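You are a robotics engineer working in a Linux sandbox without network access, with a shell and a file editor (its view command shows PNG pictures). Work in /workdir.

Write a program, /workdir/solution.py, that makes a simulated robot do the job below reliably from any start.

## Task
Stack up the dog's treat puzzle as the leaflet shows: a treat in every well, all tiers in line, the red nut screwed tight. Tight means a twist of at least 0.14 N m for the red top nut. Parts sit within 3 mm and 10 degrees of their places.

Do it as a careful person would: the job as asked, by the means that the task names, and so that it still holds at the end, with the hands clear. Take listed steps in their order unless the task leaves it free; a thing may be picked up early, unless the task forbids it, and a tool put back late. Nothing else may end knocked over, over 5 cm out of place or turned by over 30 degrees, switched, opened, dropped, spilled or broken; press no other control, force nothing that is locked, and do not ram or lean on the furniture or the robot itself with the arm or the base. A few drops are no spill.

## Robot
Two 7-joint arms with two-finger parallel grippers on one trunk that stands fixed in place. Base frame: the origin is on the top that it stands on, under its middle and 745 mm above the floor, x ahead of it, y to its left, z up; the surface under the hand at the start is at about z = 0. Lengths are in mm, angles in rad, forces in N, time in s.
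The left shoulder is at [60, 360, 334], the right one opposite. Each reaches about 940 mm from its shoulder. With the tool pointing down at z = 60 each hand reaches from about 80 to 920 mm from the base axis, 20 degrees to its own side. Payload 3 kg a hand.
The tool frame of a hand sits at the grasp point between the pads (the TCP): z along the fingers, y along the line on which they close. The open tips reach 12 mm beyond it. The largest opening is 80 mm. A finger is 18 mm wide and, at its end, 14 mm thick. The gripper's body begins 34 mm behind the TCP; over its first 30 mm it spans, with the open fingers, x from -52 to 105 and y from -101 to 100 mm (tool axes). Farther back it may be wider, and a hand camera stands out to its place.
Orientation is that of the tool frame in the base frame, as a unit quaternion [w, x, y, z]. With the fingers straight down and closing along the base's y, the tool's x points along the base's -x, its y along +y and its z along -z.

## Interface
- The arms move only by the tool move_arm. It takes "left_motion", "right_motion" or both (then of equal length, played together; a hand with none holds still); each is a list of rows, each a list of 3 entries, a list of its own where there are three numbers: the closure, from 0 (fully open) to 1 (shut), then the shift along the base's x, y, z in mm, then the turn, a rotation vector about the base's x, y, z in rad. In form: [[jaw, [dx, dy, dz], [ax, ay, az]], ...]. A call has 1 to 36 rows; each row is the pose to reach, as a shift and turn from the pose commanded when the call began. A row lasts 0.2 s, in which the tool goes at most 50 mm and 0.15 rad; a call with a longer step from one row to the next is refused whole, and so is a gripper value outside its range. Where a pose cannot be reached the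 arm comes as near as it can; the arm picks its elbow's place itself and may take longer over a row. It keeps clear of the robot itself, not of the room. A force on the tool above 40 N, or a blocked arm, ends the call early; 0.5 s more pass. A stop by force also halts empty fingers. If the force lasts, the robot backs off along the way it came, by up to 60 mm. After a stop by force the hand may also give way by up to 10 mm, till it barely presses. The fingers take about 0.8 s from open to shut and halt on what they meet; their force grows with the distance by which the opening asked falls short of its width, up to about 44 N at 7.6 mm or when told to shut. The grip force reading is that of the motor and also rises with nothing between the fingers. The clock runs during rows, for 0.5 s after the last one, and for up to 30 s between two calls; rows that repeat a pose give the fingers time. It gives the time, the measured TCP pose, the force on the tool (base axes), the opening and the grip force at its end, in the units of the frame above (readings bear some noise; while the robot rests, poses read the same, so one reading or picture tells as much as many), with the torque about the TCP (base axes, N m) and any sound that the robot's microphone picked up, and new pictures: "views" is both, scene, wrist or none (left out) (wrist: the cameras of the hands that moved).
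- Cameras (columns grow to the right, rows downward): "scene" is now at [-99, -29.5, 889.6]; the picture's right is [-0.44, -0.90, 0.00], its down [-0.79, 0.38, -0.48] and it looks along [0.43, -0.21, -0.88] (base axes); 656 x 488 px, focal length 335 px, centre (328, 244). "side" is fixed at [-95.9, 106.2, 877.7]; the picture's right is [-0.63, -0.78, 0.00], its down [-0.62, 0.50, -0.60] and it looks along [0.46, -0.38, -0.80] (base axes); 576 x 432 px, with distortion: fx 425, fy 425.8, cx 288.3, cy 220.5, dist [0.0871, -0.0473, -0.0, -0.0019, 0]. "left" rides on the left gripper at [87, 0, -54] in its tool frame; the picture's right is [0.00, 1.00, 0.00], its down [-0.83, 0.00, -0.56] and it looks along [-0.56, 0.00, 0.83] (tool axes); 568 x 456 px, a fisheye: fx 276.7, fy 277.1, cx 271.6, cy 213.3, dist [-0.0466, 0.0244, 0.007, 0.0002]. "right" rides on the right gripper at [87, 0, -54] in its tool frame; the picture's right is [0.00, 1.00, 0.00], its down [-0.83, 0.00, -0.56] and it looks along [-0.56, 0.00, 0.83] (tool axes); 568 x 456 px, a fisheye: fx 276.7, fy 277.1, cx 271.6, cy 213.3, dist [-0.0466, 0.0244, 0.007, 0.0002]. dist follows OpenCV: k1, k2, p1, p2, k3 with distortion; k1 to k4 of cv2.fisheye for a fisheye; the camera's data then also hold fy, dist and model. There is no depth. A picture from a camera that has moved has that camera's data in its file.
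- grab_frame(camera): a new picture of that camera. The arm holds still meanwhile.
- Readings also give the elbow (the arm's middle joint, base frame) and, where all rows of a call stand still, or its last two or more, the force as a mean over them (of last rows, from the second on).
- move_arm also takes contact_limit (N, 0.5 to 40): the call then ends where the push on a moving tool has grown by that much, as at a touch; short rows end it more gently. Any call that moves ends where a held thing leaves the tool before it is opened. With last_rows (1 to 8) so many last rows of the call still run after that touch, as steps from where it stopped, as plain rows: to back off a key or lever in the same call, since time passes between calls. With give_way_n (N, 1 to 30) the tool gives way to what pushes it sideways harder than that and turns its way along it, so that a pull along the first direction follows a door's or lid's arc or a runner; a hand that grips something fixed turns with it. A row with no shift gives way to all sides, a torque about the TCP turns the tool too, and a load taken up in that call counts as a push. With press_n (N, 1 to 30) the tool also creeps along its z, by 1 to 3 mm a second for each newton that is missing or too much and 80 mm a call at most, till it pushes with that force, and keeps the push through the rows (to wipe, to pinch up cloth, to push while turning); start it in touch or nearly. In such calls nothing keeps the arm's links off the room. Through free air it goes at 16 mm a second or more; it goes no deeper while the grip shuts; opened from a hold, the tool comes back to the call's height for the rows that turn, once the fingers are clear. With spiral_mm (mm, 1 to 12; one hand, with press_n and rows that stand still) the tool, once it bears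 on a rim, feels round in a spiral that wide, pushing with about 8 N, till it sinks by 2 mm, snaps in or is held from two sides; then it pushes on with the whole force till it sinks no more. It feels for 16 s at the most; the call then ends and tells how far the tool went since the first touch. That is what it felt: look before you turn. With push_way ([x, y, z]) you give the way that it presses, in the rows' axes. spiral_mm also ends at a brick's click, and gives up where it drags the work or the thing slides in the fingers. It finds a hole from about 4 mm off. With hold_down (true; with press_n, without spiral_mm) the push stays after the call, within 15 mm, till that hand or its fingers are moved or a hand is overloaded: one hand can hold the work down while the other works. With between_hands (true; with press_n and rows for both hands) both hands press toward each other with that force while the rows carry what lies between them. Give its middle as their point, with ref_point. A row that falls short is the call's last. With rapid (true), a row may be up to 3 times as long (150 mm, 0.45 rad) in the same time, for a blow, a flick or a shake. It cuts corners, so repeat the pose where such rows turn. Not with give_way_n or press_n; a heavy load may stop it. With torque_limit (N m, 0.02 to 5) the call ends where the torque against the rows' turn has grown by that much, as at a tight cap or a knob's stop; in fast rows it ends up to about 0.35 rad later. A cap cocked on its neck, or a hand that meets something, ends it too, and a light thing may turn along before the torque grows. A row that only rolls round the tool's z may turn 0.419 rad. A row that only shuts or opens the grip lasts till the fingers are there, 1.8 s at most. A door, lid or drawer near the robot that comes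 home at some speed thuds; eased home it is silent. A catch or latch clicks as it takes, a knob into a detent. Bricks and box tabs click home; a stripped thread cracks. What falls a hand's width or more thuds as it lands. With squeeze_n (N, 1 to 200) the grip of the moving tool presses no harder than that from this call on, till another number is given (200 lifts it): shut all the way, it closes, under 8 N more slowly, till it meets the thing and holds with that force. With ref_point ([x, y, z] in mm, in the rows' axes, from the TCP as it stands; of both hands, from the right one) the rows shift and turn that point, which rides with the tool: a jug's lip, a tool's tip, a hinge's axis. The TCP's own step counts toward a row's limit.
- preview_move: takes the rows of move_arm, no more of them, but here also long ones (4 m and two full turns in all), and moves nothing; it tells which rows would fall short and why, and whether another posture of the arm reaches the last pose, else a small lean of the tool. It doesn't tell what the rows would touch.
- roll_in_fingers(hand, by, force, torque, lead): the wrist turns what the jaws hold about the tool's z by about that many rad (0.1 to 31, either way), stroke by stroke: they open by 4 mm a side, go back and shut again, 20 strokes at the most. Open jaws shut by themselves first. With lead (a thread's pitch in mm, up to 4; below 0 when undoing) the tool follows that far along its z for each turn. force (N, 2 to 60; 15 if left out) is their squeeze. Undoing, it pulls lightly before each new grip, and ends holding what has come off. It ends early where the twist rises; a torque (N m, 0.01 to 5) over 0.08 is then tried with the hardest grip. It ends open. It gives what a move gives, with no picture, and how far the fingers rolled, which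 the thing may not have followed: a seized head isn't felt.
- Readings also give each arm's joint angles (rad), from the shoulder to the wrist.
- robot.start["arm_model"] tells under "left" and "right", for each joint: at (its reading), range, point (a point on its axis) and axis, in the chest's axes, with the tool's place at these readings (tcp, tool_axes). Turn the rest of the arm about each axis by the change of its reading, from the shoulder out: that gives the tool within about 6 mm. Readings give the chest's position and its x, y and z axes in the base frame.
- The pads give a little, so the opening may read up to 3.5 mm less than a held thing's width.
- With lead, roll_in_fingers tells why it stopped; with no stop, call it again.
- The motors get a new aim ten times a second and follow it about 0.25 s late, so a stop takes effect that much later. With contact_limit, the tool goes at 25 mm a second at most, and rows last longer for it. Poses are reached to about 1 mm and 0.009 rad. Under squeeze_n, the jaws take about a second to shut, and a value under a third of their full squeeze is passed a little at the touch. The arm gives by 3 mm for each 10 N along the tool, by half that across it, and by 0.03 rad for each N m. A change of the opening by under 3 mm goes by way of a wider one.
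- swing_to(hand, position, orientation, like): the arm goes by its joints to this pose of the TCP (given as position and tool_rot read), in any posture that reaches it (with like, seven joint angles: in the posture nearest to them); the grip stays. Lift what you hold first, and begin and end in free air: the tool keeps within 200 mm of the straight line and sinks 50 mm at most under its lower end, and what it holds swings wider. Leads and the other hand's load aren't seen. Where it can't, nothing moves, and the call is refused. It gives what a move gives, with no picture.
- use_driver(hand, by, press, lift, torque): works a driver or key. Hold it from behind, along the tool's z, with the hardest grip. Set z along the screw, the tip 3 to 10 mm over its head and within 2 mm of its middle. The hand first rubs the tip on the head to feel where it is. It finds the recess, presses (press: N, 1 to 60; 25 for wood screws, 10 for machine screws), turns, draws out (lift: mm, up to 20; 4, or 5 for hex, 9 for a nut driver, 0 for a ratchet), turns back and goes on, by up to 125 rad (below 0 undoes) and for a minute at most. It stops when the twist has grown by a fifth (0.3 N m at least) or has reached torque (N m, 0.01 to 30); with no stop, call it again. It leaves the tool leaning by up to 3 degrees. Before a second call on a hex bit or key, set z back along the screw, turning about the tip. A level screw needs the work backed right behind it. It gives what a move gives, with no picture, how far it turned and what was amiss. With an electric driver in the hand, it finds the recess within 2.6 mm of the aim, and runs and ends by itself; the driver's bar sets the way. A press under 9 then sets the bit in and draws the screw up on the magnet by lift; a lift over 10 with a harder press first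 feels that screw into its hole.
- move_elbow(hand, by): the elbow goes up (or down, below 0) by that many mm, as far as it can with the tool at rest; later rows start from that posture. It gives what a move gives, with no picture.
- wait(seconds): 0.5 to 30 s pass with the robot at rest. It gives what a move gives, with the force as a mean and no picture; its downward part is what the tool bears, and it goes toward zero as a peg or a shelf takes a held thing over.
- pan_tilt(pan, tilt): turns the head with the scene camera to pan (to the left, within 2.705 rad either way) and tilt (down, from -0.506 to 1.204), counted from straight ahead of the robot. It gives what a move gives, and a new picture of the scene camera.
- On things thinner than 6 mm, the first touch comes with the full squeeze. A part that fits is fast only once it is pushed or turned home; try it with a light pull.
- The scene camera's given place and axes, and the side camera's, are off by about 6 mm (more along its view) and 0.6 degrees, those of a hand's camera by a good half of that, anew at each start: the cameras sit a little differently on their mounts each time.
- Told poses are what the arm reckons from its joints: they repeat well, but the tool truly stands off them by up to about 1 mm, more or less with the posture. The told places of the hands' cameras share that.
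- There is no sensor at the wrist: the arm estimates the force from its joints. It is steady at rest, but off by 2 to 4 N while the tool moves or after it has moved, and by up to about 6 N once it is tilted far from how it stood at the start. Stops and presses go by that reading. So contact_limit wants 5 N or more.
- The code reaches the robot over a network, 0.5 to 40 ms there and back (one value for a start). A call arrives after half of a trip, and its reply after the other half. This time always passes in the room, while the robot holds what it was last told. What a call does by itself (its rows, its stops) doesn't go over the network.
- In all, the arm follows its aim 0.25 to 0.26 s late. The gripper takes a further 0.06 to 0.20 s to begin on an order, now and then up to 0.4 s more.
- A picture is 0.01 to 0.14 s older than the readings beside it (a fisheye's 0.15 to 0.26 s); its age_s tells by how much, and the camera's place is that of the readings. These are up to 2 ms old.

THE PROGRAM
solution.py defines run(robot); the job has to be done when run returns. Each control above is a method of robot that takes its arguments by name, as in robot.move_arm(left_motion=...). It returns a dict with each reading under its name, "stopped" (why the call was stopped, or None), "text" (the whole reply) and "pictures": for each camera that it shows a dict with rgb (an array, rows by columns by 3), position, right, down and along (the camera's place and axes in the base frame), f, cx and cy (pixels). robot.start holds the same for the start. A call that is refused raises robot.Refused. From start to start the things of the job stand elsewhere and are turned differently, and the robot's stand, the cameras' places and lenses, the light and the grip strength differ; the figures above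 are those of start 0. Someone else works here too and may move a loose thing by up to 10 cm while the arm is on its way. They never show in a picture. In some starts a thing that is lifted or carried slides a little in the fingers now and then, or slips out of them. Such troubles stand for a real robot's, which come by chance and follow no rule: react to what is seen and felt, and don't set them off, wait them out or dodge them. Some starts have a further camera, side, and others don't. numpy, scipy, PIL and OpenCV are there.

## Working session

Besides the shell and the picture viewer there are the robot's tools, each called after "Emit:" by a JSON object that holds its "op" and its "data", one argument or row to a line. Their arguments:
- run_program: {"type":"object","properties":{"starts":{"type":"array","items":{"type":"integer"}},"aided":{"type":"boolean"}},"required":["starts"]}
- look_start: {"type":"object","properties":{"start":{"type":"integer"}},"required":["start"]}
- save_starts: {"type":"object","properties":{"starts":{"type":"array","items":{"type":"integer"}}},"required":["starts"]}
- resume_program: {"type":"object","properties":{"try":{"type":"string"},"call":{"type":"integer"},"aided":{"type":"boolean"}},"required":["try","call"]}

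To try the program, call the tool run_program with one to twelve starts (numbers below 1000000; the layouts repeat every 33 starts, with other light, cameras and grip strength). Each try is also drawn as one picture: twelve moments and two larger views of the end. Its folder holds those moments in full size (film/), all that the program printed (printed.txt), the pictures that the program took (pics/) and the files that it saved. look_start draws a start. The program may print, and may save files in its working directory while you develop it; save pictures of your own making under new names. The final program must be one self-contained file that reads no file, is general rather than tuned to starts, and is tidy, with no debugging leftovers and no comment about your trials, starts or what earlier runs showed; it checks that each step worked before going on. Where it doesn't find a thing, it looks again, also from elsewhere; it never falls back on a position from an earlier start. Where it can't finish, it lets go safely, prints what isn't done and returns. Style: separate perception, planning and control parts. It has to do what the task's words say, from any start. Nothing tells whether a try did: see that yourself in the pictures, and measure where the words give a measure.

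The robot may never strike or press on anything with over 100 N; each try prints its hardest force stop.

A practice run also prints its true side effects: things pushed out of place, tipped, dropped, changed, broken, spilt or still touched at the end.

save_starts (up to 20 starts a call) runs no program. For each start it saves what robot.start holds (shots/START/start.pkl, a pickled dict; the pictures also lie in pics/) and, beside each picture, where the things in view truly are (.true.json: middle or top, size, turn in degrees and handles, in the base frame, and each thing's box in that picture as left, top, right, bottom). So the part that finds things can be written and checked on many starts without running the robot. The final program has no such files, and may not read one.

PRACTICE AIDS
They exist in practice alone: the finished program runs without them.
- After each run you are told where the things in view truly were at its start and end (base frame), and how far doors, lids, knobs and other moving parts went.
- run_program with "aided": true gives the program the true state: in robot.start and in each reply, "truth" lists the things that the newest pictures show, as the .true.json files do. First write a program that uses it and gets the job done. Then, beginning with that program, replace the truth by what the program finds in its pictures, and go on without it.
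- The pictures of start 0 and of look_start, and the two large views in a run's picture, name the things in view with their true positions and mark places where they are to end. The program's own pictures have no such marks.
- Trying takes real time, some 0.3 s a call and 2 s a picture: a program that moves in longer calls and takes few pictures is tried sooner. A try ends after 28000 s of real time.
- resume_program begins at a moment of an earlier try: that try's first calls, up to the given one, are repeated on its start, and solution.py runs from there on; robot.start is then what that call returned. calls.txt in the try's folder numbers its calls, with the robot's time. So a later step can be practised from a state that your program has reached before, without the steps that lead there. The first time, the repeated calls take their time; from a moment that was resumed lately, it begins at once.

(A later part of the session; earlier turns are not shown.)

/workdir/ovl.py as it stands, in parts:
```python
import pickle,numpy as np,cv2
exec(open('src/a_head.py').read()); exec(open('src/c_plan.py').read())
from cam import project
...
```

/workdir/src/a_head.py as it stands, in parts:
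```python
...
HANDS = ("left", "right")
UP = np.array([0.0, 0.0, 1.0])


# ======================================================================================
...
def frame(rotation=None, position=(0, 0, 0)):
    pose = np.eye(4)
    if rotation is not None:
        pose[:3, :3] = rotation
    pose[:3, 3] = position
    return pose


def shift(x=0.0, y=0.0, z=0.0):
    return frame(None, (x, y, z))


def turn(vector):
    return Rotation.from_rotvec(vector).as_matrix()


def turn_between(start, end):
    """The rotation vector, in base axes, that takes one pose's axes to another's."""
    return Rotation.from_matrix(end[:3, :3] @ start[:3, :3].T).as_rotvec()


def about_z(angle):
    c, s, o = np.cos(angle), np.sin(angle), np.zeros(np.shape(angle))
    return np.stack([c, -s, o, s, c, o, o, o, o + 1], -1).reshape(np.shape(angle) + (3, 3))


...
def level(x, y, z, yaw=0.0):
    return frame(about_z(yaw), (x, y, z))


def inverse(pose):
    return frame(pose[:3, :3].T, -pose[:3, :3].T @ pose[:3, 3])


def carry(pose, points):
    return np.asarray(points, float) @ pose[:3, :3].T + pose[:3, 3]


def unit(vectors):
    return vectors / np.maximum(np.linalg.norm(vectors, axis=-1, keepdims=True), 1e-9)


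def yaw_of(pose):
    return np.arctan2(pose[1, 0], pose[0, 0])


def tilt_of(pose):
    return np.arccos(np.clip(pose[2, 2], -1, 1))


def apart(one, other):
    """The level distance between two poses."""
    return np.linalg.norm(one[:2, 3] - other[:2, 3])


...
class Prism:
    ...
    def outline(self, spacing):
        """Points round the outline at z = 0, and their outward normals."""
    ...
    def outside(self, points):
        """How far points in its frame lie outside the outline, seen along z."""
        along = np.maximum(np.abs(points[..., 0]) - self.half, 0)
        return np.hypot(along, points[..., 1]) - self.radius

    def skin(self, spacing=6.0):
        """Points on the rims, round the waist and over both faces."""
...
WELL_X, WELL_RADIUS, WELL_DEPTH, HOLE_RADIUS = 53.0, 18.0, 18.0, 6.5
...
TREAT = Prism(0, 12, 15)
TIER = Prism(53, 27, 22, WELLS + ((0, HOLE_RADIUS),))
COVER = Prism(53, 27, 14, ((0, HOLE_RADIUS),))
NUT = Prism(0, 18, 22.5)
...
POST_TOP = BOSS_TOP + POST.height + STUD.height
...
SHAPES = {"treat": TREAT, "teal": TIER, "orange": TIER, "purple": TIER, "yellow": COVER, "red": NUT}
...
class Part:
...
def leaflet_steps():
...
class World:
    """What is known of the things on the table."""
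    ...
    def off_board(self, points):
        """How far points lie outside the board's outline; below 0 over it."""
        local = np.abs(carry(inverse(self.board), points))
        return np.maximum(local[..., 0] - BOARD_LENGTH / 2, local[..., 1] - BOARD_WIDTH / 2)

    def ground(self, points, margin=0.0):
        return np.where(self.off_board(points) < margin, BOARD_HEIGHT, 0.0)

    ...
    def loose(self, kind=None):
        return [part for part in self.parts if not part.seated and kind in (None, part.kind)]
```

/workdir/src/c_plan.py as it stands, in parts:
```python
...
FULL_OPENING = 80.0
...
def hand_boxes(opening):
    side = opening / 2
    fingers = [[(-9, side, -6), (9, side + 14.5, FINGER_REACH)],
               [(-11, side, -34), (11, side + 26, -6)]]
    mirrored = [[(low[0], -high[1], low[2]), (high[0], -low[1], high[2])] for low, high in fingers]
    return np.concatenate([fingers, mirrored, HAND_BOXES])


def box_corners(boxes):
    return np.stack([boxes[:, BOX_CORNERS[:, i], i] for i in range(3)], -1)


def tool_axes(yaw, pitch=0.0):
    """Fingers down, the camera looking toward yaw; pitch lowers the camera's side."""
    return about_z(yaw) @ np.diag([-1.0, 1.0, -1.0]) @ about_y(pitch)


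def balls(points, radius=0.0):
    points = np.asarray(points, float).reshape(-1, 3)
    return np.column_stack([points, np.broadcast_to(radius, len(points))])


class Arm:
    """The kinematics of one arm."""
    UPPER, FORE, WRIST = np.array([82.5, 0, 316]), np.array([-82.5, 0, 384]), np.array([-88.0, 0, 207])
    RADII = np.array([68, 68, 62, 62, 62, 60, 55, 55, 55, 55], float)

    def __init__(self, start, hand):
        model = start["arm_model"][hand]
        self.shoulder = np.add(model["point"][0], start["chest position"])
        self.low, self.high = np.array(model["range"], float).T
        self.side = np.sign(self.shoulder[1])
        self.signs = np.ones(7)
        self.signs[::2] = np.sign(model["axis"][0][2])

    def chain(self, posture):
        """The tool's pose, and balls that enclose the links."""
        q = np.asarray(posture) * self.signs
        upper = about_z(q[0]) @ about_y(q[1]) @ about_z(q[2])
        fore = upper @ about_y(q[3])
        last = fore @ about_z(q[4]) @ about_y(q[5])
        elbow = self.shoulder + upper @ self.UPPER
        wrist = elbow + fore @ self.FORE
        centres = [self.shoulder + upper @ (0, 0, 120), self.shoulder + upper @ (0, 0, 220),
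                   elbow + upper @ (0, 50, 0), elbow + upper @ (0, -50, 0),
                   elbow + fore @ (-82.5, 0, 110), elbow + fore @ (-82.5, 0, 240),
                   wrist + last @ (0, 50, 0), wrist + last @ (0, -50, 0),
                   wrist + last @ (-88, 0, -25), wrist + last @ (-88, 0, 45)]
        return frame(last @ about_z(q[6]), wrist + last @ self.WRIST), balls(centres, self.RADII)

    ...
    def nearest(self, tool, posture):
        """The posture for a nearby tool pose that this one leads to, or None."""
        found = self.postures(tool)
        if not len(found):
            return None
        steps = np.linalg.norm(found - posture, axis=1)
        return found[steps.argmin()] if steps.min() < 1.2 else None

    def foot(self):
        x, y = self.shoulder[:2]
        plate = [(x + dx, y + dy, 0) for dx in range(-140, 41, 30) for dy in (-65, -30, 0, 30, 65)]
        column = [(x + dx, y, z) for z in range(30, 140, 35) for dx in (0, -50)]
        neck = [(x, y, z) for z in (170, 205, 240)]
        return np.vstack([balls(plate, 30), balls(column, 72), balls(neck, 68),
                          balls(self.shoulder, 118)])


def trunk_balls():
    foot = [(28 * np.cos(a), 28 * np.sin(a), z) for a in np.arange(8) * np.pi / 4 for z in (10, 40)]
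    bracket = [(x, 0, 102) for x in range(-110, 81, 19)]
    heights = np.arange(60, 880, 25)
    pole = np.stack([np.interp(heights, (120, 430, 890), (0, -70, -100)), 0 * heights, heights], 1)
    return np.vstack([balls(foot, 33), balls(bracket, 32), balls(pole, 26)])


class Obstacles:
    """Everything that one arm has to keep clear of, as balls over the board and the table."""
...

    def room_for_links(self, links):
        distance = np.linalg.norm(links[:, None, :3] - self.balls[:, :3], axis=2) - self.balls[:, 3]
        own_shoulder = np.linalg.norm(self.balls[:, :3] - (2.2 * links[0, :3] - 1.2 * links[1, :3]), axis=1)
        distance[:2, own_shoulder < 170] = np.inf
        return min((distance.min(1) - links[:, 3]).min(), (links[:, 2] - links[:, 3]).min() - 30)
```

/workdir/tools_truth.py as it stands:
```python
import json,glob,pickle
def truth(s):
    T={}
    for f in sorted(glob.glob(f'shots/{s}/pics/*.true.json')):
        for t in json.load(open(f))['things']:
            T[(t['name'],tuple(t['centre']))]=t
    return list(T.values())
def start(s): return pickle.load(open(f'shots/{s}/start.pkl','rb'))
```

View /workdir/v/a.png

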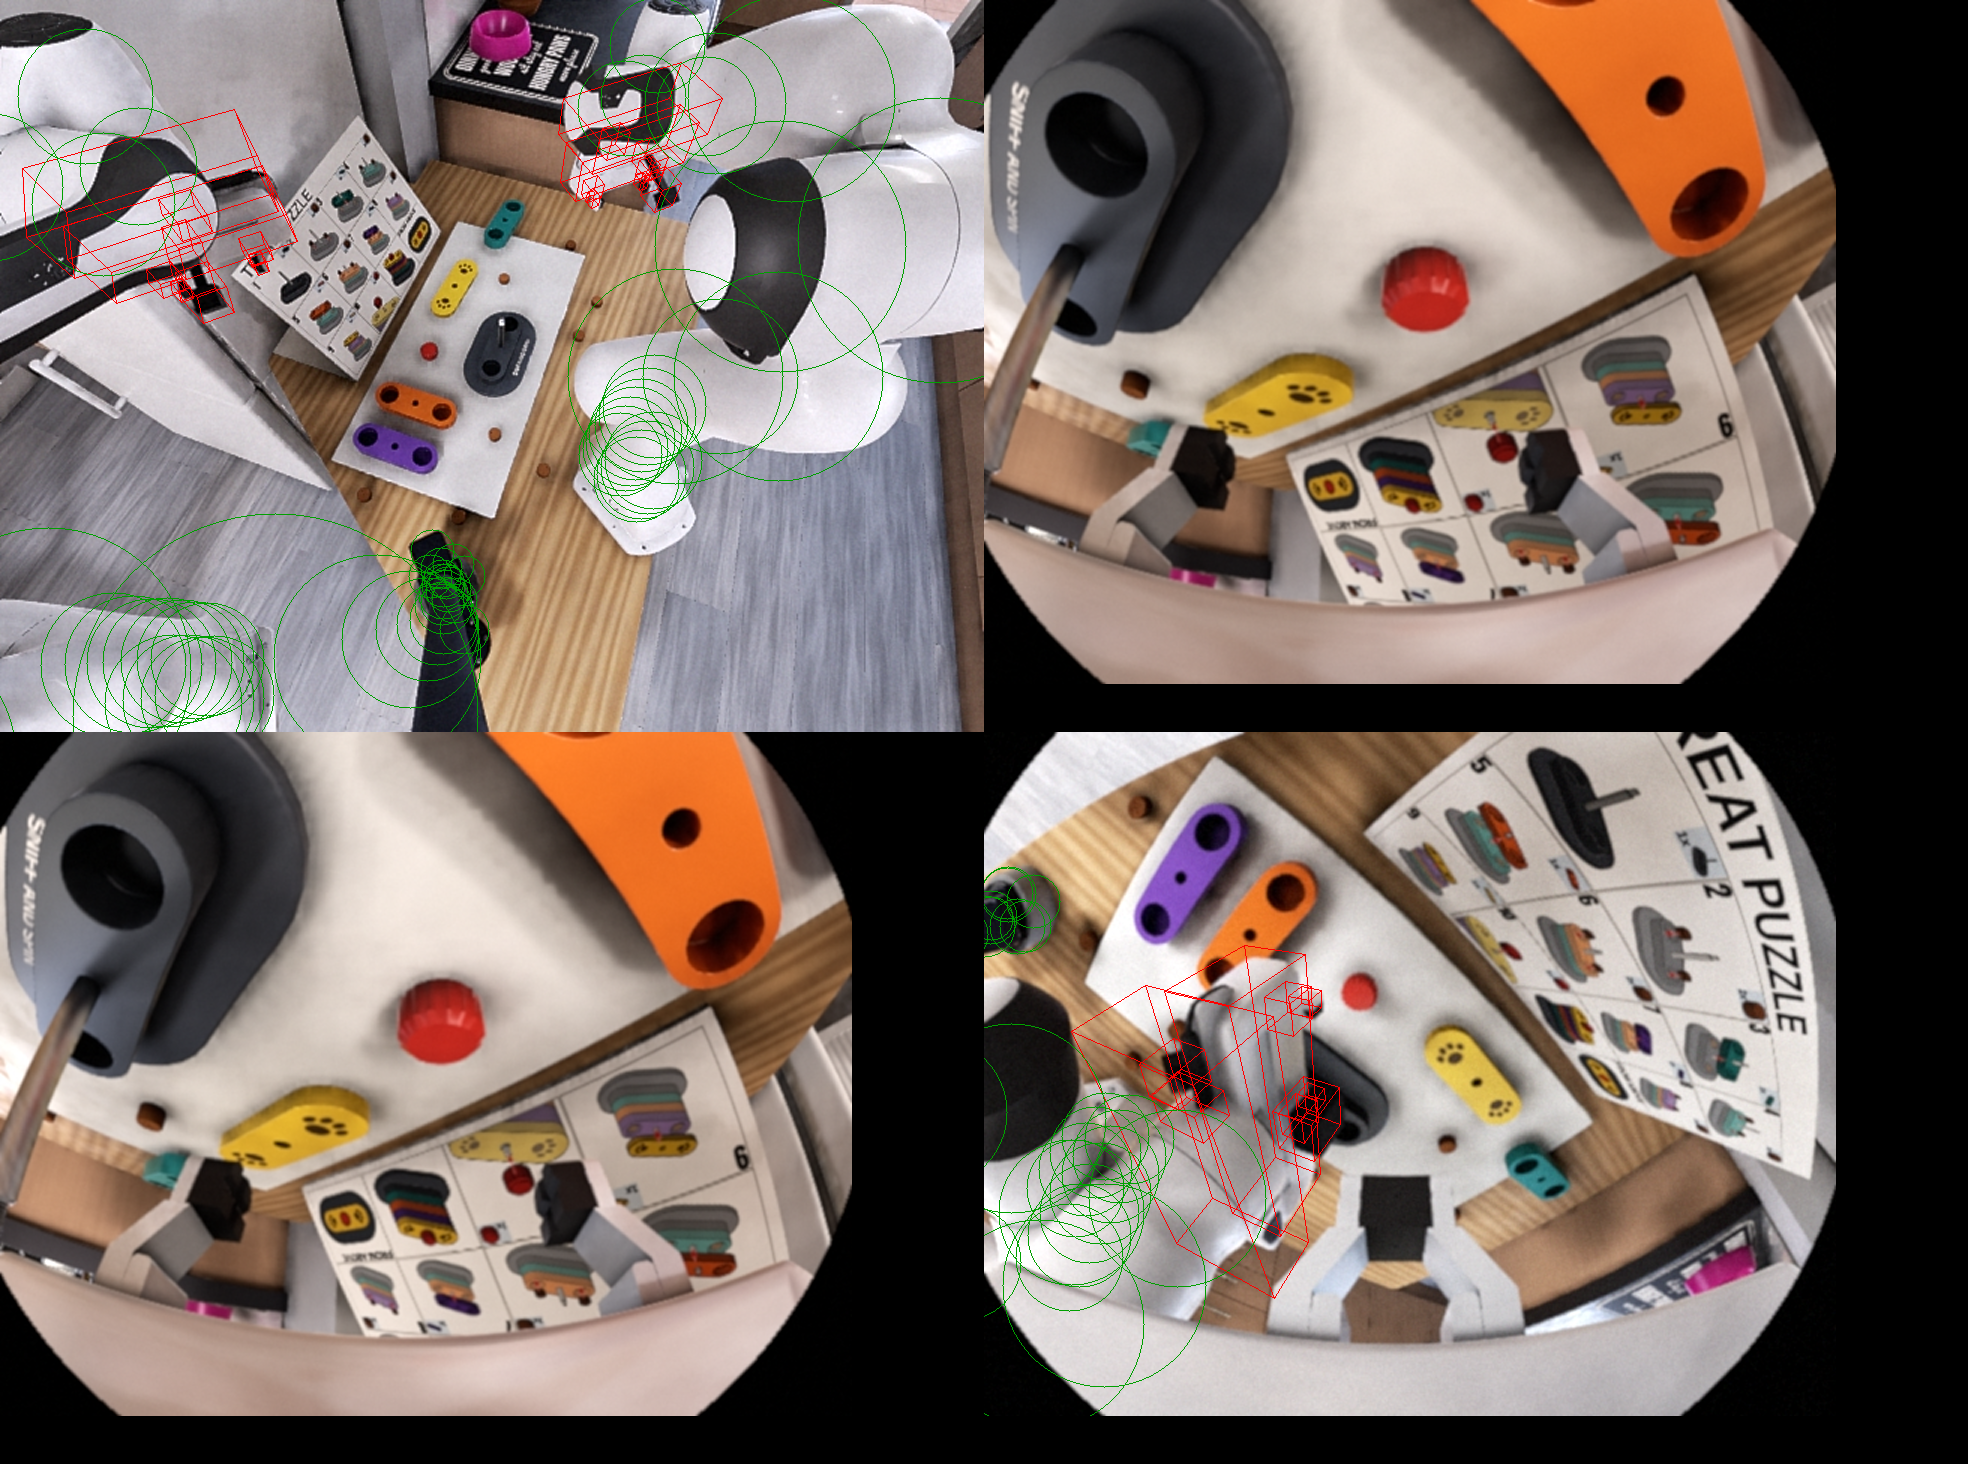

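```bash
cd /workdir && python3 - <<'E'
s=open('src/c_plan.py').read()
s=s.replace('''    RADII = np.array([68, 68, 62, 62, 62, 60, 55, 55, 55, 55], float)
''','''    RADII = np.array([62, 62, 68, 68, 62, 62, 62, 60, 55, 55, 55, 55], float)
''')
s=s.replace('''        centres = [self.shoulder + upper @ (0, 0, 120), self.shoulder + upper @ (0, 0, 220),
''','''        pivot = about_z(q[0]) @ (0, 58, 0)
        centres = [self.shoulder + pivot, self.shoulder - pivot,
                   self.shoulder + upper @ (0, 0, 120), self.shoulder + upper @ (0, 0, 220),
''')
s=s.replace('''        self.side = np.sign(self.shoulder[1])
''','')
s=s.replace('''        neck = [(x, y, z) for z in (170, 205, 240)]
        return np.vstack([balls(plate, 30), balls(column, 72), balls(neck, 68),
                          balls(self.shoulder, 118)])
''','''        neck = [(x, y, z) for z in (170, 205, 240, 275)]
        return np.vstack([balls(plate, 30), balls(column, 72), balls(neck, 66)])

    def body(self, posture):
        """Balls that enclose the whole arm and its hand."""
        tool, links = self.chain(posture)
        hand = [(0, y, z) for y in (-60, 0, 60) for z in (-20, -70, -125)] + [(70, 0, -70)]
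        return np.vstack([links, balls(carry(tool, hand), 52)])
''')
i=s.index('    def room_for_links')
s=s[:i]+'''    def room_for_links(self, links):
        moving = links[3:]
        distance = np.linalg.norm(moving[:, None, :3] - self.balls[:, :3], axis=2) - self.balls[:, 3]
        return min((distance.min(1) - moving[:, 3]).min(), (moving[:, 2] - moving[:, 3]).min() - 30)


@dataclass(frozen=True)
class Handling:
    """How a kind of part is gripped."""
    grip_height: float  # of the point between the pads, over the part's middle
    opening: float  # of the fingers as they come down
    squeeze: float  # N


HANDLING = {TREAT: Handling(4.5, 40, 6), TIER: Handling(-1, 68, 200),
            COVER: Handling(1.5, 68, 200), NUT: Handling(0, 52, 15)}
PAD = 8.0  # from the TCP to the point between the pads
HOVER = 85.0
LEVEL_ENOUGH = np.radians(10)
PITCH_RANGE = np.radians((-45, 20))
YAWS = np.arange(24) * np.pi / 12
PARKED = {"left": np.array([0.96, -0.7, 0, 2.5, 0, 1.34, 0.0]),
          "right": np.array([-1.2, -0.7, 0, 2.5, 0, 1.34, -0.8])}


@dataclass
class Reach:
    """A straight way in for one hand: it swings to the first pose and goes on to the last."""
    hand: str
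    poses: list
    posture: np.ndarray
    cost: float


@dataclass
class Pick:
    part: Part
    reach: Reach
    to_seat: bool  # else the part has to be laid down and gripped anew
    cost: float


def other_hand(hand):
    return HANDS[1 - HANDS.index(hand)]


def raised(pose, by):
    return shift(z=by) @ pose


def load_box(shape, in_hand):
    points = carry(in_hand, shape.rims())
    return np.array([[points.min(0), points.max(0)]])


def cheapest(candidates, evaluate):
    """The cheapest result of evaluate, given (lower bound of the cost, candidate) pairs."""
    best = None
    for bound, candidate in sorted(candidates, key=lambda pair: pair[0]):
        if best is not None and bound >= best.cost - 0.45:
            break
        result = evaluate(candidate)
        if result is not None:
            result.cost += bound
            if best is None or result.cost < best.cost:
                best = result
    return best


def grips(part):
    """(cost, (tool pose, the part's pose in the hand)) for the ways to take hold of a part."""
    shape, pose = part.shape, part.pose
    height = HANDLING[shape].grip_height
    found = []

    def add(cost, tool, settled):
        tool = tool @ shift(z=-PAD)
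        found.append((cost, (tool, inverse(tool) @ settled)))

    if shape.half:
        roll = np.arctan2(pose[2, 1], abs(pose[2, 2]))
        for follow in (1.0, 0.4) if abs(roll) > 0.08 else (1.0,):
            settled = pose @ frame(turn((-(1 - follow) * roll, 0, 0)))
            for yaw in (0, np.pi):
                for offset in (0, 15, -15, 28, -28, 39, -39, 46, -46, 52, -52):
                    for pitch in np.radians((0, -15, 15, -30)):
                        grip = frame(tool_axes(yaw, pitch), (offset * np.cos(yaw), 0, height))
                        add(abs(offset) / 40 + 3 * abs(pitch) + 1 - follow, settled @ grip, settled)
    elif tilt_of(pose) < LEVEL_ENOUGH:
        for yaw in YAWS:
            for pitch in np.radians((0, -15, 15, -30)):
                tool = frame(tool_axes(yaw, pitch), pose[:3, 3] + UP * height)
                add(4 * abs(pitch), tool, frame(about_z(yaw), pose[:3, 3]))
    else:
        lean = np.arctan2(pose[1, 2], pose[0, 2])
        for yaw in (lean, lean + np.pi):
            for pitch in np.radians((0, 10, 18, -15, -30, -42)):
                tool = frame(tool_axes(yaw, pitch), pose[:3, 3] + UP * 1.5)
                left = abs(righting(inverse(tool) @ pose)[1])
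                if left < max(np.radians(35), tilt_of(pose) - np.radians(50)):
                    add(abs(pitch) + 4 * left, tool, pose)
    return found


def righting(in_hand):
    """The tool's pitch that brings a held part nearest to level, and the tilt that is left."""
    needed = np.arctan2(in_hand[0, 2], -in_hand[2, 2])
    pitch = np.clip(needed, *PITCH_RANGE)
    return pitch, needed - pitch


def seat_poses(step, seat, in_hand):
    """Tool poses that hold a part at its seat, or over it where the fingers cannot follow."""
    shape = SHAPES[step.kind]
    tools = [seat @ frame(about_z(yaw)) @ inverse(in_hand) for yaw in ((0, np.pi) if shape.half else YAWS)]
    if shape is not TREAT:
        return tools
    rim = seat[2, 3] - TREAT.height / 2 + WELL_DEPTH
    tips = box_corners(hand_boxes(2 * TREAT.radius)[:4]).reshape(-1, 3)
    return [raised(tool, rim + 1.5 - carry(tool, tips)[:, 2].min()) for tool in tools]


class Planner:
    """Chooses hands, grips, postures and routes. The idle arm is taken to be parked."""

    def __init__(self, start, world):
        self.world = world
        self.arms = {hand: Arm(start, hand) for hand in HANDS}
        self.stand = np.vstack([trunk_balls()] + [arm.foot() for arm in self.arms.values()])
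        self.banned = []  # (hand, tool pose) that the robot failed to reach

    def obstacles(self, hand, without=None, idle=None):
        other = other_hand(hand)
        body = self.arms[other].body(PARKED[other] if idle is None else idle)
        shoulder = balls(self.arms[hand].shoulder, 110)
        return Obstacles(self.world, np.vstack([self.stand, body, shoulder]), without)

    def reach(self, hand, poses, boxes, obstacles, least=3.0):
        """The best posture for a straight way through these poses, or None."""
        arm = self.arms[hand]
        if any(h == hand and np.abs(pose - poses[-1])[:3, :3].max() < 0.1 and apart(pose, poses[-1]) < 15
               for h, pose in self.banned):
            return None
        postures = arm.postures(poses[-1])
        if not len(postures) or obstacles.height(poses[-1], boxes) < 1.5:
            return None
        room = 50.0
        for share in (1.0, 0.8, 0.55, 0.3, 0.0) if len(poses) > 1 else (1.0,):
            tool = frame(poses[-1][:3, :3], poses[0][:3, 3] * (1 - share) + poses[-1][:3, 3] * share)
            room = min(room, obstacles.room(tool, boxes))
            if room < least:
                return None
        strain = arm.strain(postures)
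        tried = []
        for index in np.argsort(strain):
            last = postures[index]
            if any(np.linalg.norm(last - before) < 0.35 for before in tried):
                continue
            if len(tried) == 8:
                break
            tried.append(last)
            first = arm.nearest(poses[0], last)
            if first is None:
                continue
            if min(obstacles.room_for_links(arm.chain(q)[1]) for q in (first, last)) > 5:
                cost = max(strain[index], arm.strain(first)) + 0.25 * max(0, least + 7 - room)
                return Reach(hand, poses, first, cost)
        return None

    # ---- looking ----

    def viewpoint(self, hand, point, distance, unlike=()):
        """A pose from which the hand's camera looks down on a point, from a new side if it can."""
        obstacles, boxes = self.obstacles(hand), hand_boxes(FULL_OPENING)
        candidates = []
        for yaw in YAWS:
            for pitch in np.radians((34, 17, 0)):
                axes = tool_axes(yaw, pitch)
                camera = np.asarray(point) - axes @ CAMERA_AXIS * distance
                sight = np.linspace(camera, point, 12)[:-2, None]
                tall = obstacles.balls[obstacles.balls[:, 2] > point[2] + 50]
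                if (np.linalg.norm(sight - tall[:, :3], axis=2) > tall[:, 3] + 8).all():
                    alike = sum(max(0, np.cos(yaw - used) + 0.4) ** 2 for used in unlike)
                    candidates.append((0.6 - pitch + alike, frame(axes, camera - axes @ CAMERA_PLACE)))
        return cheapest(candidates, lambda tool: self.reach(hand, [tool], boxes, obstacles, least=30))

    # ---- picking and placing ----

    def grasp(self, hand, part, tool, obstacles):
        boxes = hand_boxes(HANDLING[part.shape].opening)
        return self.reach(hand, [raised(tool, HOVER), tool], boxes, obstacles)

    def placing(self, hand, part, step, in_hand, obstacles, near=None):
        """The way down to a step's seat with the part in the hand."""
        if abs(righting(in_hand)[0]) > np.radians(3 if part.shape is NUT else 20) and near is None:
            return None
        seat = self.world.seat(step)
        boxes = hand_boxes(2 * part.shape.radius + 10)
        clear = self.world.base[2, 3] + POST_TOP + 14
        candidates = []
        for tool in seat_poses(step, seat, in_hand):
            above = max(30.0, clear + part.shape.height / 2 - (tool @ in_hand)[2, 3])
            turning = 0 if near is None else np.linalg.norm(turn_between(near, tool))
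            candidates.append((turning * (0.2 if near is None else 1.0), [raised(tool, above), tool]))
        return cheapest(candidates, lambda poses: self.reach(hand, poses, boxes, obstacles, least=2.0))

    def direct_pick(self, part, step, busy):
        """The best grip with which one hand can bring the part all the way to its seat."""
        if not part.shape.half and tilt_of(part.pose) > LEVEL_ENOUGH or tilt_of(part.pose) > 0.7:
            return None
        obstacles = {hand: self.obstacles(hand, part) for hand in HANDS}
        placings = {}

        def evaluate(candidate):
            hand, tool, in_hand = candidate
            key = (hand, tuple(np.round(in_hand, 2).ravel() + 0.0))
            if key not in placings:
                placings[key] = self.placing(hand, part, step, in_hand, obstacles[hand])
            reach = placings[key] and self.grasp(hand, part, tool, obstacles[hand])
            return reach and Pick(part, reach, True, reach.cost + placings[key].cost)

        return cheapest([(cost + 0.3 * (hand != busy), (hand, *grip))
                         for hand in HANDS for cost, grip in grips(part)], evaluate)

    def any_pick(self, part, busy):
        obstacles = {hand: self.obstacles(hand, part) for hand in HANDS}

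        def evaluate(candidate):
            reach = self.grasp(candidate[0], part, candidate[1], obstacles[candidate[0]])
            return reach and Pick(part, reach, False, reach.cost + RELAY_COST)

        return cheapest([(cost + 0.3 * (hand != busy), (hand, *grip))
                         for hand in HANDS for cost, grip in grips(part)], evaluate)

    def pick(self, parts, step, busy):
        """Which of these parts to take for a step, with which hand and how."""
        best = None
        for part in sorted(parts, key=self.crowding):
            pick = self.direct_pick(part, step, busy)
            if pick is None or pick.cost > RELAY_COST:
                relay = self.any_pick(part, busy)
                pick = relay if pick is None or relay and relay.cost + 1 < pick.cost else pick
            if pick and (best is None or pick.cost < best.cost):
                best = pick
            if best and best.cost < 2.5:
                break
        return best

    def crowding(self, part):
        """The gap to the nearest large loose part, so that what lies in its way goes first."""
        return min((other.shape.outside(carry(inverse(other.pose), part.pose[:3, 3]))
                    for other in self.world.loose() if other.shape is not TREAT and other is not part),
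                   default=0.0)

    def blocker(self, part):
        """The loose part that lies nearest to this one."""
        rims = carry(part.pose, part.shape.rims())
        gaps = [(other.shape.outside(carry(inverse(other.pose), rims)).min(), index)
                for index, other in enumerate(self.world.loose()) if other is not part]
        return self.world.loose()[min(gaps)[1]] if gaps and min(gaps)[0] < 60 else None

    def laying(self, hand, part, in_hand, step=None):
        """The way down to a free spot on the board, from which the step can be done if one is given."""
        shape, world = part.shape, self.world
        obstacles = self.obstacles(hand, part)
        boxes = hand_boxes(2 * shape.radius + 12)
        pitch = righting(in_hand)[0]
        candidates = []
        for x in np.arange(-280, 281, 20):
            for y in np.arange(-130, 131, 20):
                spot = carry(world.board, (x, y, 0))
                near = obstacles.balls[np.linalg.norm(obstacles.balls[:, :2] - spot[:2], axis=1) < 260]
                near = near[near[:, 2] - near[:, 3] < 150]
                for yaw in YAWS[:12:2] if shape.half else (0.0,):
                    lying = level(*spot, yaw)
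                    gap = (shape.outside(carry(inverse(lying), near[:, :3])) - near[:, 3]).min(initial=60)
                    inset = -world.off_board(carry(lying, shape.outline(12)[0])).max()
                    if gap > 14 and inset > (3 if shape.half else 25):
                        cost = 0.06 * max(0, 50 - gap) + apart(lying, world.base) / 400
                        candidates.append((cost, lying))
        for _, lying in sorted(candidates, key=lambda pair: pair[0])[:150]:
            tools = []
            for yaw in (yaw_of(lying), yaw_of(lying) + np.pi) if shape.half else YAWS[::2]:
                tool = frame(tool_axes(yaw, pitch))
                held = tool @ in_hand
                lowest = carry(held, shape.rims())[:, 2].min()
                tool[:3, 3] = lying[:3, 3] - (held[0, 3], held[1, 3], lowest - 0.5)
                tools.append((0.0, [raised(tool, 45), tool]))
            reach = cheapest(tools, lambda poses: self.reach(hand, poses, boxes, obstacles, least=5))
            if reach and reach.cost < 4 and (step is None or self.leads_on(part, lying, step, hand)):
                return reach
        return None

    def leads_on(self, part, lying, step, hand):
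        pose = part.pose
        part.pose = raised(lying, part.shape.height / 2)
        pick = self.direct_pick(part, step, hand)
        part.pose = pose
        return pick is not None and pick.cost < RELAY_COST

    # ---- getting there ----

    def routes(self, hand, start, goal, boxes, obstacles):
        """Lists of postures to swing through that keep clear of things, the lowest first."""
        arm = self.arms[hand]
        ends = [arm.chain(start)[0], arm.chain(goal)[0]]
        needed = min(22.0, *(0.8 * obstacles.room(tool, boxes) for tool in ends))
        lowest = min(tool[2, 3] for tool in ends)
        for height in lowest + np.array([0, 40, 80, 130, 190, 260, 340]):
            tops = [q if tool[2, 3] > height - 15 else self.lifted(arm, q, height)
                    for q, tool in zip((start, goal), ends)]
            if any(q is None for q in tops):
                continue
            for vias in ([], [PARKED[hand]])[:1 + (height > 250)]:
                stops = [start, tops[0], *vias, tops[1], goal]
                legs = [(a, b) for a, b in zip(stops, stops[1:]) if a is not b]
                if all(self.leg_is_free(arm, a, b, boxes, obstacles, needed) for a, b in legs):
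                    yield [b for _, b in legs]

    @staticmethod
    def lifted(arm, posture, height):
        """The posture straight above this one, drawn in a little if the arm is stretched."""
        tool = arm.chain(posture)[0]
        inward = unit((arm.shoulder - tool[:3, 3]) * (1, 1, 0))
        rise = height - tool[2, 3]
        for slope in (0, 0.25, -0.25, 0.5):
            q = posture
            for share in (0.33, 0.67, 1.0):
                if q is not None:
                    q = arm.nearest(shift(*(UP + inward * slope) * rise * share) @ tool, q)
            if q is not None:
                return q
        return None

    @staticmethod
    def leg_is_free(arm, start, goal, boxes, obstacles, needed):
        ends = np.array([arm.chain(q)[0][:3, 3] for q in (start, goal)])
        line = np.linspace(*ends, 20)
        count = int(np.clip(np.abs(goal - start).max() / 0.07 + np.linalg.norm(ends[1] - ends[0]) / 30, 4, 60))
        for q in np.linspace(start, goal, count + 2)[1:-1]:
            tool, links = arm.chain(q)
            if (tool[2, 3] < ends[:, 2].min() - 40 or np.linalg.norm(line - tool[:3, 3], axis=1).min() > 185
                    or obstacles.height(tool, boxes) < 20 or obstacles.room(tool, boxes) < needed
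                    or obstacles.room_for_links(links) < 0):
                return False
        return True
'''
s=s.replace("HOVER = 85.0\n","HOVER = 85.0\nRELAY_COST = 6.0\n")
open('src/c_plan.py','w').write(s)
h=open('src/a_head.py').read()
h=h.replace('''UP = np.array([0.0, 0.0, 1.0])
''','''UP = np.array([0.0, 0.0, 1.0])
CAMERA_PLACE, CAMERA_AXIS = np.array([87.0, 0, -54]), np.array([-0.56, 0, 0.83])  # in the tool's frame
''')
open('src/a_head.py','w').write(h)
E
cat > devworld.py <<'E'
# builds a World from a truth list (development only)
def kind_of(t):
    n=t['name']
    for k in ('treat','teal','orange','purple','yellow','red'):
        if k in n.split(): return k
def truth_world(T):
    g=lambda n:[t for t in T if t['name']==n][0]
    b=g('white toy board'); board=level(*b['centre'][:2],10,np.radians(b['yaw']))
    b=g('puzzle base'); base=level(*b['centre'][:2],10,np.radians(b['yaw']))
    b=g('puzzle leaflet'); leaf=level(*b['centre'][:2],0,np.radians(b['yaw']))@shift(y=-96.5)
    w=World(board,base,leaf)
    for t in T:
        k=kind_of(t)
        if not k: continue
        sh=SHAPES[k]; c=np.array(t['centre'],float); tl=np.radians(t['tilt']); yw=np.radians(t['yaw'])
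        if t['tilt']<2: P=level(c[0],c[1],float(w.ground(c,2))+sh.height/2 if c[2]<45 else c[2],yw)
        else:
            best=None
            for a in np.arange(0,2*np.pi,.05):
                R=turn(tl*np.array([np.cos(a),np.sin(a),0])); R=R@about_z(yw); R=about_z(yw-yaw_of(R))@R
                Q=frame(R,c); pts=carry(Q,sh.skin(3)); e=pts[:,2]-w.ground(pts)
                sc=abs(e.min())+abs(pts[:,2].min()-t['foot_top_z'][0])*.5
                if best is None or sc<best[0]: best=(sc,Q)
            P=best[1]
        w.parts.append(Part(k,P))
    return w
E
cat > plantest.py <<'E'
import sys,time,numpy as np
for f in ('src/a_head.py','src/c_plan.py','devworld.py'): exec(compile(open(f).read(),f,'exec'))
from tools_truth import truth,start
def desc(r): 
    T=r.poses[-1]; return f"{r.hand[0]} p{np.degrees(np.arcsin(-T[2,0])):.0f} c{r.cost:.1f}"
for s in eval(sys.argv[1]):
    t0=time.time(); st=start(s); w=truth_world(truth(s)); P=Planner(st,w); busy='left'; out=[]; q={h:PARKED[h] for h in HANDS}
    def go(r,boxes,without,tag):
        rt=next(P.routes(r.hand,q[r.hand],r.posture,boxes,P.obstacles(r.hand,without)),None)
        if rt is None: out.append('NOROUTE-'+tag)
        elif len(rt)>3: out.append('via')
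        q[r.hand]=r.posture
    for step in leaflet_steps():
        for k in range(4):
            if not w.loose(step.kind): out.append('missing'); break
            pk=P.pick(w.loose(step.kind),step,busy)
            if pk is None: out.append(f'NOPICK {step.kind} {[np.round(p.pose[:3,3]) for p in w.loose(step.kind)]}'); w.parts.remove(w.loose(step.kind)[0]); break
            h=pk.reach.hand
            if h!=busy: go(Reach(busy,[],PARKED[busy],0),hand_boxes(50),None,'park')
            busy=h; go(pk.reach,hand_boxes(60),None,'pick')
            G=inverse(pk.reach.poses[-1])@pk.part.pose; bx=np.vstack([hand_boxes(50),load_box(pk.part.shape,G)])
            if pk.to_seat:
                pl=P.placing(h,pk.part,step,G,P.obstacles(h,pk.part))
                if pl is None: out.append('noplace?')
                else: go(pl,bx,pk.part,'place')
                if pk.cost>3.5 or abs(pk.reach.poses[-1][2,0])>.3: out.append(f'[{step.kind} {np.round(pk.part.pose[:2,3])} {desc(pk.reach)} > {desc(pl) if pl else None} x{G[0,3]:.0f}]')
                else: out.append(h[0])
                pk.part.pose=w.seat(step); pk.part.seated=True; break
            la=P.laying(h,pk.part,G,step)
            out.append(f'[RELAY {step.kind} {np.round(pk.part.pose[:2,3])} t{np.degrees(tilt_of(pk.part.pose)):.0f} {desc(pk.reach)} > {desc(la) if la else "NOLAY"}]')
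            if la is None: w.parts.remove(pk.part); break
            go(la,bx,pk.part,'lay'); H=la.poses[-1]@G; pk.part.pose=level(H[0,3],H[1,3],10+pk.part.shape.height/2,yaw_of(H))
    print(s,f'{time.time()-t0:.0f}s',' '.join(out),flush=True)
E
export OMP_NUM_THREADS=1; (python3 plantest.py 'range(0,17)' > /tmp/p1.txt 2>&1 & python3 plantest.py 'range(17,33)' > /tmp/p2.txt 2>&1; wait); cat /tmp/p1.txt /tmp/p2.txt
```

```text
Still running in the background as job /tmp/bash_jobs.1000/81208f5f2224 (pid 2239).
```

```bash
cat /tmp/p1.txt /tmp/p2.txt | cut -c1-400; ls /tmp/bash_jobs.1000/81208f5f2224; ps aux | grep plantest | head
```

```text
0 131s [RELAY treat [ 204. -180.] t0 l p-0 c0.0 > NOLAY] [RELAY treat [ 549. -537.] t0 r p-0 c0.0 > NOLAY] [teal [ 665. -424.] r p-21 c0.1 > r p-15 c1.3 x27] noplace? l [RELAY treat [ 520. -353.] t0 r p-0 c0.0 > NOLAY] l NOROUTE-pick l l l noplace? [treat [ 386. -509.] r p-15 c0.1 > None x-1] NOPICK treat [array([ 98., -61.,   8.])] l l
1 161s [RELAY treat [ 499. -217.] t0 l p-0 c0.0 > NOLAY] [RELAY treat [ 480. -264.] t0 l p-0 c0.0 > NOLAY] r l [RELAY treat [474. -93.] t0 l p-0 c0.0 > NOLAY] l NOROUTE-pick l l l l NOROUTE-place [treat [ 663. -327.] r p15 c0.0 > r p15 c3.1 x1] NOROUTE-pick r [RELAY red [ 403. -460.] t24 r p-0 c0.7 > r p-20 c0.1] l
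2 148s [RELAY treat [ 421. -133.] t0 l p-0 c0.0 > NOLAY] [RELAY treat [  91. -192.] t0 l p-0 c0.0 > NOLAY] r noplace? l [RELAY treat [ 421. -528.] t0 r p-0 c0.2 > NOLAY] l l noplace? [treat [172.  42.] l p-15 c0.7 > None x-1] l [treat [ 374. -459.] r p-15 c0.6 > r p-15 c2.9 x-1] NOPICK treat [array([216.,  57.,  12.])] r [RELAY red [ 200. -274.] t0 l p15 c0.5 > l p15 c0.1] l
3 141s [RELAY treat [ 495. -182.] t0 l p-0 c0.0 > NOLAY] [RELAY treat [ 464. -215.] t0 l p-0 c0.0 > NOLAY] [teal [ 680. -409.] r p-21 c0.1 > r p-15 c1.3 x27] NOROUTE-pick noplace? l NOROUTE-pick [RELAY treat [ 449. -160.] t0 l p-0 c0.0 > NOLAY] l noplace? l noplace? [treat [ 501. -412.] r p-15 c0.0 > None x-1] l [RELAY treat [ 445. -505.] t30 r p-0 c0.1 > r p-20 c0.1] l NOPICK treat [array([ 97., 
4 152s [RELAY treat [ 500. -182.] t0 l p-0 c0.0 > NOLAY] [RELAY treat [  71. -170.] t0 l p-0 c0.0 > NOLAY] r noplace? l [RELAY treat [ 537. -510.] t0 r p-0 c0.0 > NOLAY] l NOROUTE-pick NOROUTE-place l l l noplace? l noplace? [treat [ 378. -462.] r p-15 c0.5 > None x-1] r l
5 123s [RELAY treat [ 140. -107.] t0 l p-0 c0.0 > NOLAY] [RELAY treat [  95. -165.] t0 l p-0 c0.0 > NOLAY] [teal [ 690. -411.] r p-20 c0.1 > r p-15 c1.3 x27] noplace? l NOROUTE-pick [RELAY treat [ 307. -393.] t0 l p-0 c0.2 > NOLAY] l noplace? l [treat [ 485. -393.] r p-15 c0.0 > r p-15 c3.4 x-1] NOROUTE-place l [RELAY treat [ 624. -461.] t90 r p-18 c0.1 > NOLAY] [RELAY treat [ 383. -449.] t90 r p-
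6 76s [RELAY treat [ 190. -175.] t0 l p-0 c0.0 > NOLAY] NOROUTE-pick [RELAY treat [ 397. -143.] t0 l p-0 c0.0 > NOLAY] NOPICK teal [array([ 453., -544.,   11.])] l r l noplace? [treat [ 364. -425.] r p15 c1.7 > None x1] NOPICK treat [array([ 578., -495.,   13.]), array([ 547., -530.,   12.]), array([125., -36.,   8.])] l NOPICK treat [array([ 547., -530.,   12.]), array([125., -36.,   8.])] NOPICK
7 157s [RELAY treat [ 129. -151.] t0 l p-0 c0.0 > NOLAY] [RELAY treat [ 364. -141.] t0 l p-0 c0.0 > NOLAY] r noplace? l [RELAY treat [ 581. -385.] t0 r p-0 c0.0 > NOLAY] l noplace? l NOROUTE-pick noplace? [treat [ 215. -345.] l p-15 c1.0 > None x-1] NOROUTE-pick l noplace? [treat [ 435. -518.] r p-15 c0.1 > None x-1] NOROUTE-pick NOROUTE-place [treat [ 298. -327.] r p15 c2.6 > r p15 c2.8 x1] r l
8 149s [RELAY treat [ 465. -169.] t0 l p-0 c0.0 > NOLAY] [RELAY treat [ 495. -243.] t0 l p-0 c0.0 > NOLAY] r l [RELAY treat [445. -99.] t0 l p-0 c0.0 > NOLAY] l l l NOROUTE-pick NOROUTE-place [purple [ 207. -325.] r p-15 c3.8 > r p-15 c1.2 x45] l [RELAY treat [ 467. -527.] t30 r p15 c0.5 > NOLAY] r l
17 118s [RELAY treat [424. -99.] t0 l p-0 c0.0 > NOLAY] [RELAY treat [ 467. -145.] t0 l p-0 c0.0 > NOLAY] [teal [ 659. -455.] r p-20 c0.1 > r p-15 c1.3 x27] l [RELAY treat [ 396. -177.] t0 l p-0 c0.0 > NOLAY] l noplace? l [treat [ 335. -412.] l p-15 c1.6 > l p-15 c1.8 x-1] l [treat [ 592. -363.] r p15 c0.0 > r p15 c2.6 x1] [treat [ 445. -537.] r p-15 c0.1 > r p-15 c4.8 x-1] NOROUTE-park l NOROUTE-
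18 142s [RELAY treat [ 484. -235.] t0 l p-0 c0.0 > NOLAY] [RELAY treat [ 173. -107.] t0 l p-0 c0.0 > NOLAY] [teal [ 618. -479.] r p12 c0.3 > r p15 c1.0 x-50] NOROUTE-place l [RELAY treat [ 403. -171.] t0 l p-0 c0.0 > NOLAY] l noplace? l NOROUTE-pick l NOROUTE-pick NOROUTE-place l noplace? [treat [ 439. -500.] r p-15 c1.9 > None x-1] [RELAY treat [ 397. -466.] t90 r p-18 c0.5 > NOLAY] r [RELAY red 
19 165s [RELAY treat [139. -86.] t0 l p-0 c0.0 > NOLAY] [RELAY treat [ 274. -118.] t0 l p-0 c0.0 > NOLAY] r l [RELAY treat [ 491. -109.] t0 l p-0 c0.0 > NOLAY] NOROUTE-pick [RELAY orange [ 209. -315.] t0 l p30 c1.6 > l p30 c0.9] NOROUTE-lay l [treat [ 586. -501.] r p15 c0.1 > r p15 c3.7 x1] [treat [ 422. -421.] r p-15 c0.1 > r p-15 c3.4 x-1] l [treat [ 409. -501.] r p-15 c0.1 > r p-15 c4.9 x-1] NO
20 117s [RELAY treat [ 392. -157.] t0 l p-0 c0.0 > NOLAY] [RELAY treat [ 486. -145.] t0 l p-0 c0.0 > NOLAY] [teal [ 615. -368.] r p-15 c0.7 > r p-15 c1.3 x27] noplace? l [RELAY treat [ 320. -353.] t0 l p-0 c0.0 > NOLAY] l noplace? [treat [ 593. -493.] r p15 c0.1 > None x1] NOROUTE-pick [RELAY treat [228.  59.] t33 r p15 c1.2 > NOLAY] NOROUTE-park l [RELAY treat [ 662. -425.] t90 r p-18 c0.1 > NOLA
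21 121s [RELAY treat [455. -73.] t0 l p-0 c0.0 > NOLAY] [RELAY treat [ 368. -126.] t0 l p-0 c0.0 > NOLAY] r noplace? l NOROUTE-pick [RELAY treat [ 449. -234.] t0 l p-0 c0.0 > NOLAY] NOPICK orange [array([ 293., -102.,   21.])] l r l noplace? l NOPICK treat [array([204.,  34.,  12.])] r l
22 146s [RELAY treat [ 516. -205.] t0 l p-0 c0.0 > NOLAY] [RELAY treat [ 495. -247.] t0 l p-0 c0.0 > NOLAY] [teal [ 604. -466.] r p-21 c0.1 > r p-15 c1.3 x27] noplace? l [RELAY treat [ 456. -124.] t0 l p-0 c0.0 > NOLAY] NOROUTE-pick NOROUTE-place l l noplace? l l NOROUTE-pick NOROUTE-place l [treat [ 450. -554.] r p15 c0.0 > r p15 c3.8 x1] r NOROUTE-pick [RELAY red [ 324. -380.] t25 r p15 c2.0 > r
23 114s [RELAY treat [ 483. -209.] t0 l p-0 c0.0 > NOLAY] [RELAY treat [418. -33.] t0 l p-0 c0.0 > NOLAY] [teal [ 611. -358.] r p-15 c0.2 > r p-15 c1.8 x27] noplace? l [RELAY treat [ 393. -127.] t0 l p-0 c0.0 > NOLAY] l NOROUTE-pick l noplace? l l NOPICK treat [array([ 192., -264.,    8.]), array([121.,  45.,   8.])] NOPICK treat [array([121.,  45.,   8.])] l l
24 136s [RELAY treat [ 453. -166.] t0 l p-0 c0.0 > NOLAY] [RELAY treat [ 506. -153.] t0 l p-0 c0.0 > NOLAY] [teal [ 680. -400.] r p-22 c0.1 > r p-15 c1.3 x27] l [RELAY treat [433. -64.] t0 l p-0 c0.0 > NOLAY] l NOROUTE-pick noplace? l NOROUTE-pick l NOROUTE-pick NOROUTE-place l noplace? [treat [ 569. -459.] r p15 c0.0 > None x1] NOPICK treat [array([133.,   6.,   8.])] r [red [ 348. -444.] r p-0 c
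25 157s [RELAY treat [ 288. -101.] t0 l p-0 c0.0 > NOLAY] [RELAY treat [ 525. -169.] t0 l p-0 c0.0 > NOLAY] r noplace? l [RELAY treat [ 545. -413.] t0 r p-0 c0.0 > NOLAY] l NOROUTE-place l noplace? [treat [ 413. -493.] r p-15 c0.2 > None x-1] l [treat [ 360. -483.] r p15 c0.4 > r p15 c3.4 x1] [RELAY treat [ 577. -503.] t90 r p-18 c0.1 > NOLAY] r l
pid
stderr
stdout
waiter
agent     2369  0.0  0.0   4320  2652 ?        S    14:21   0:00 grep plantest
```

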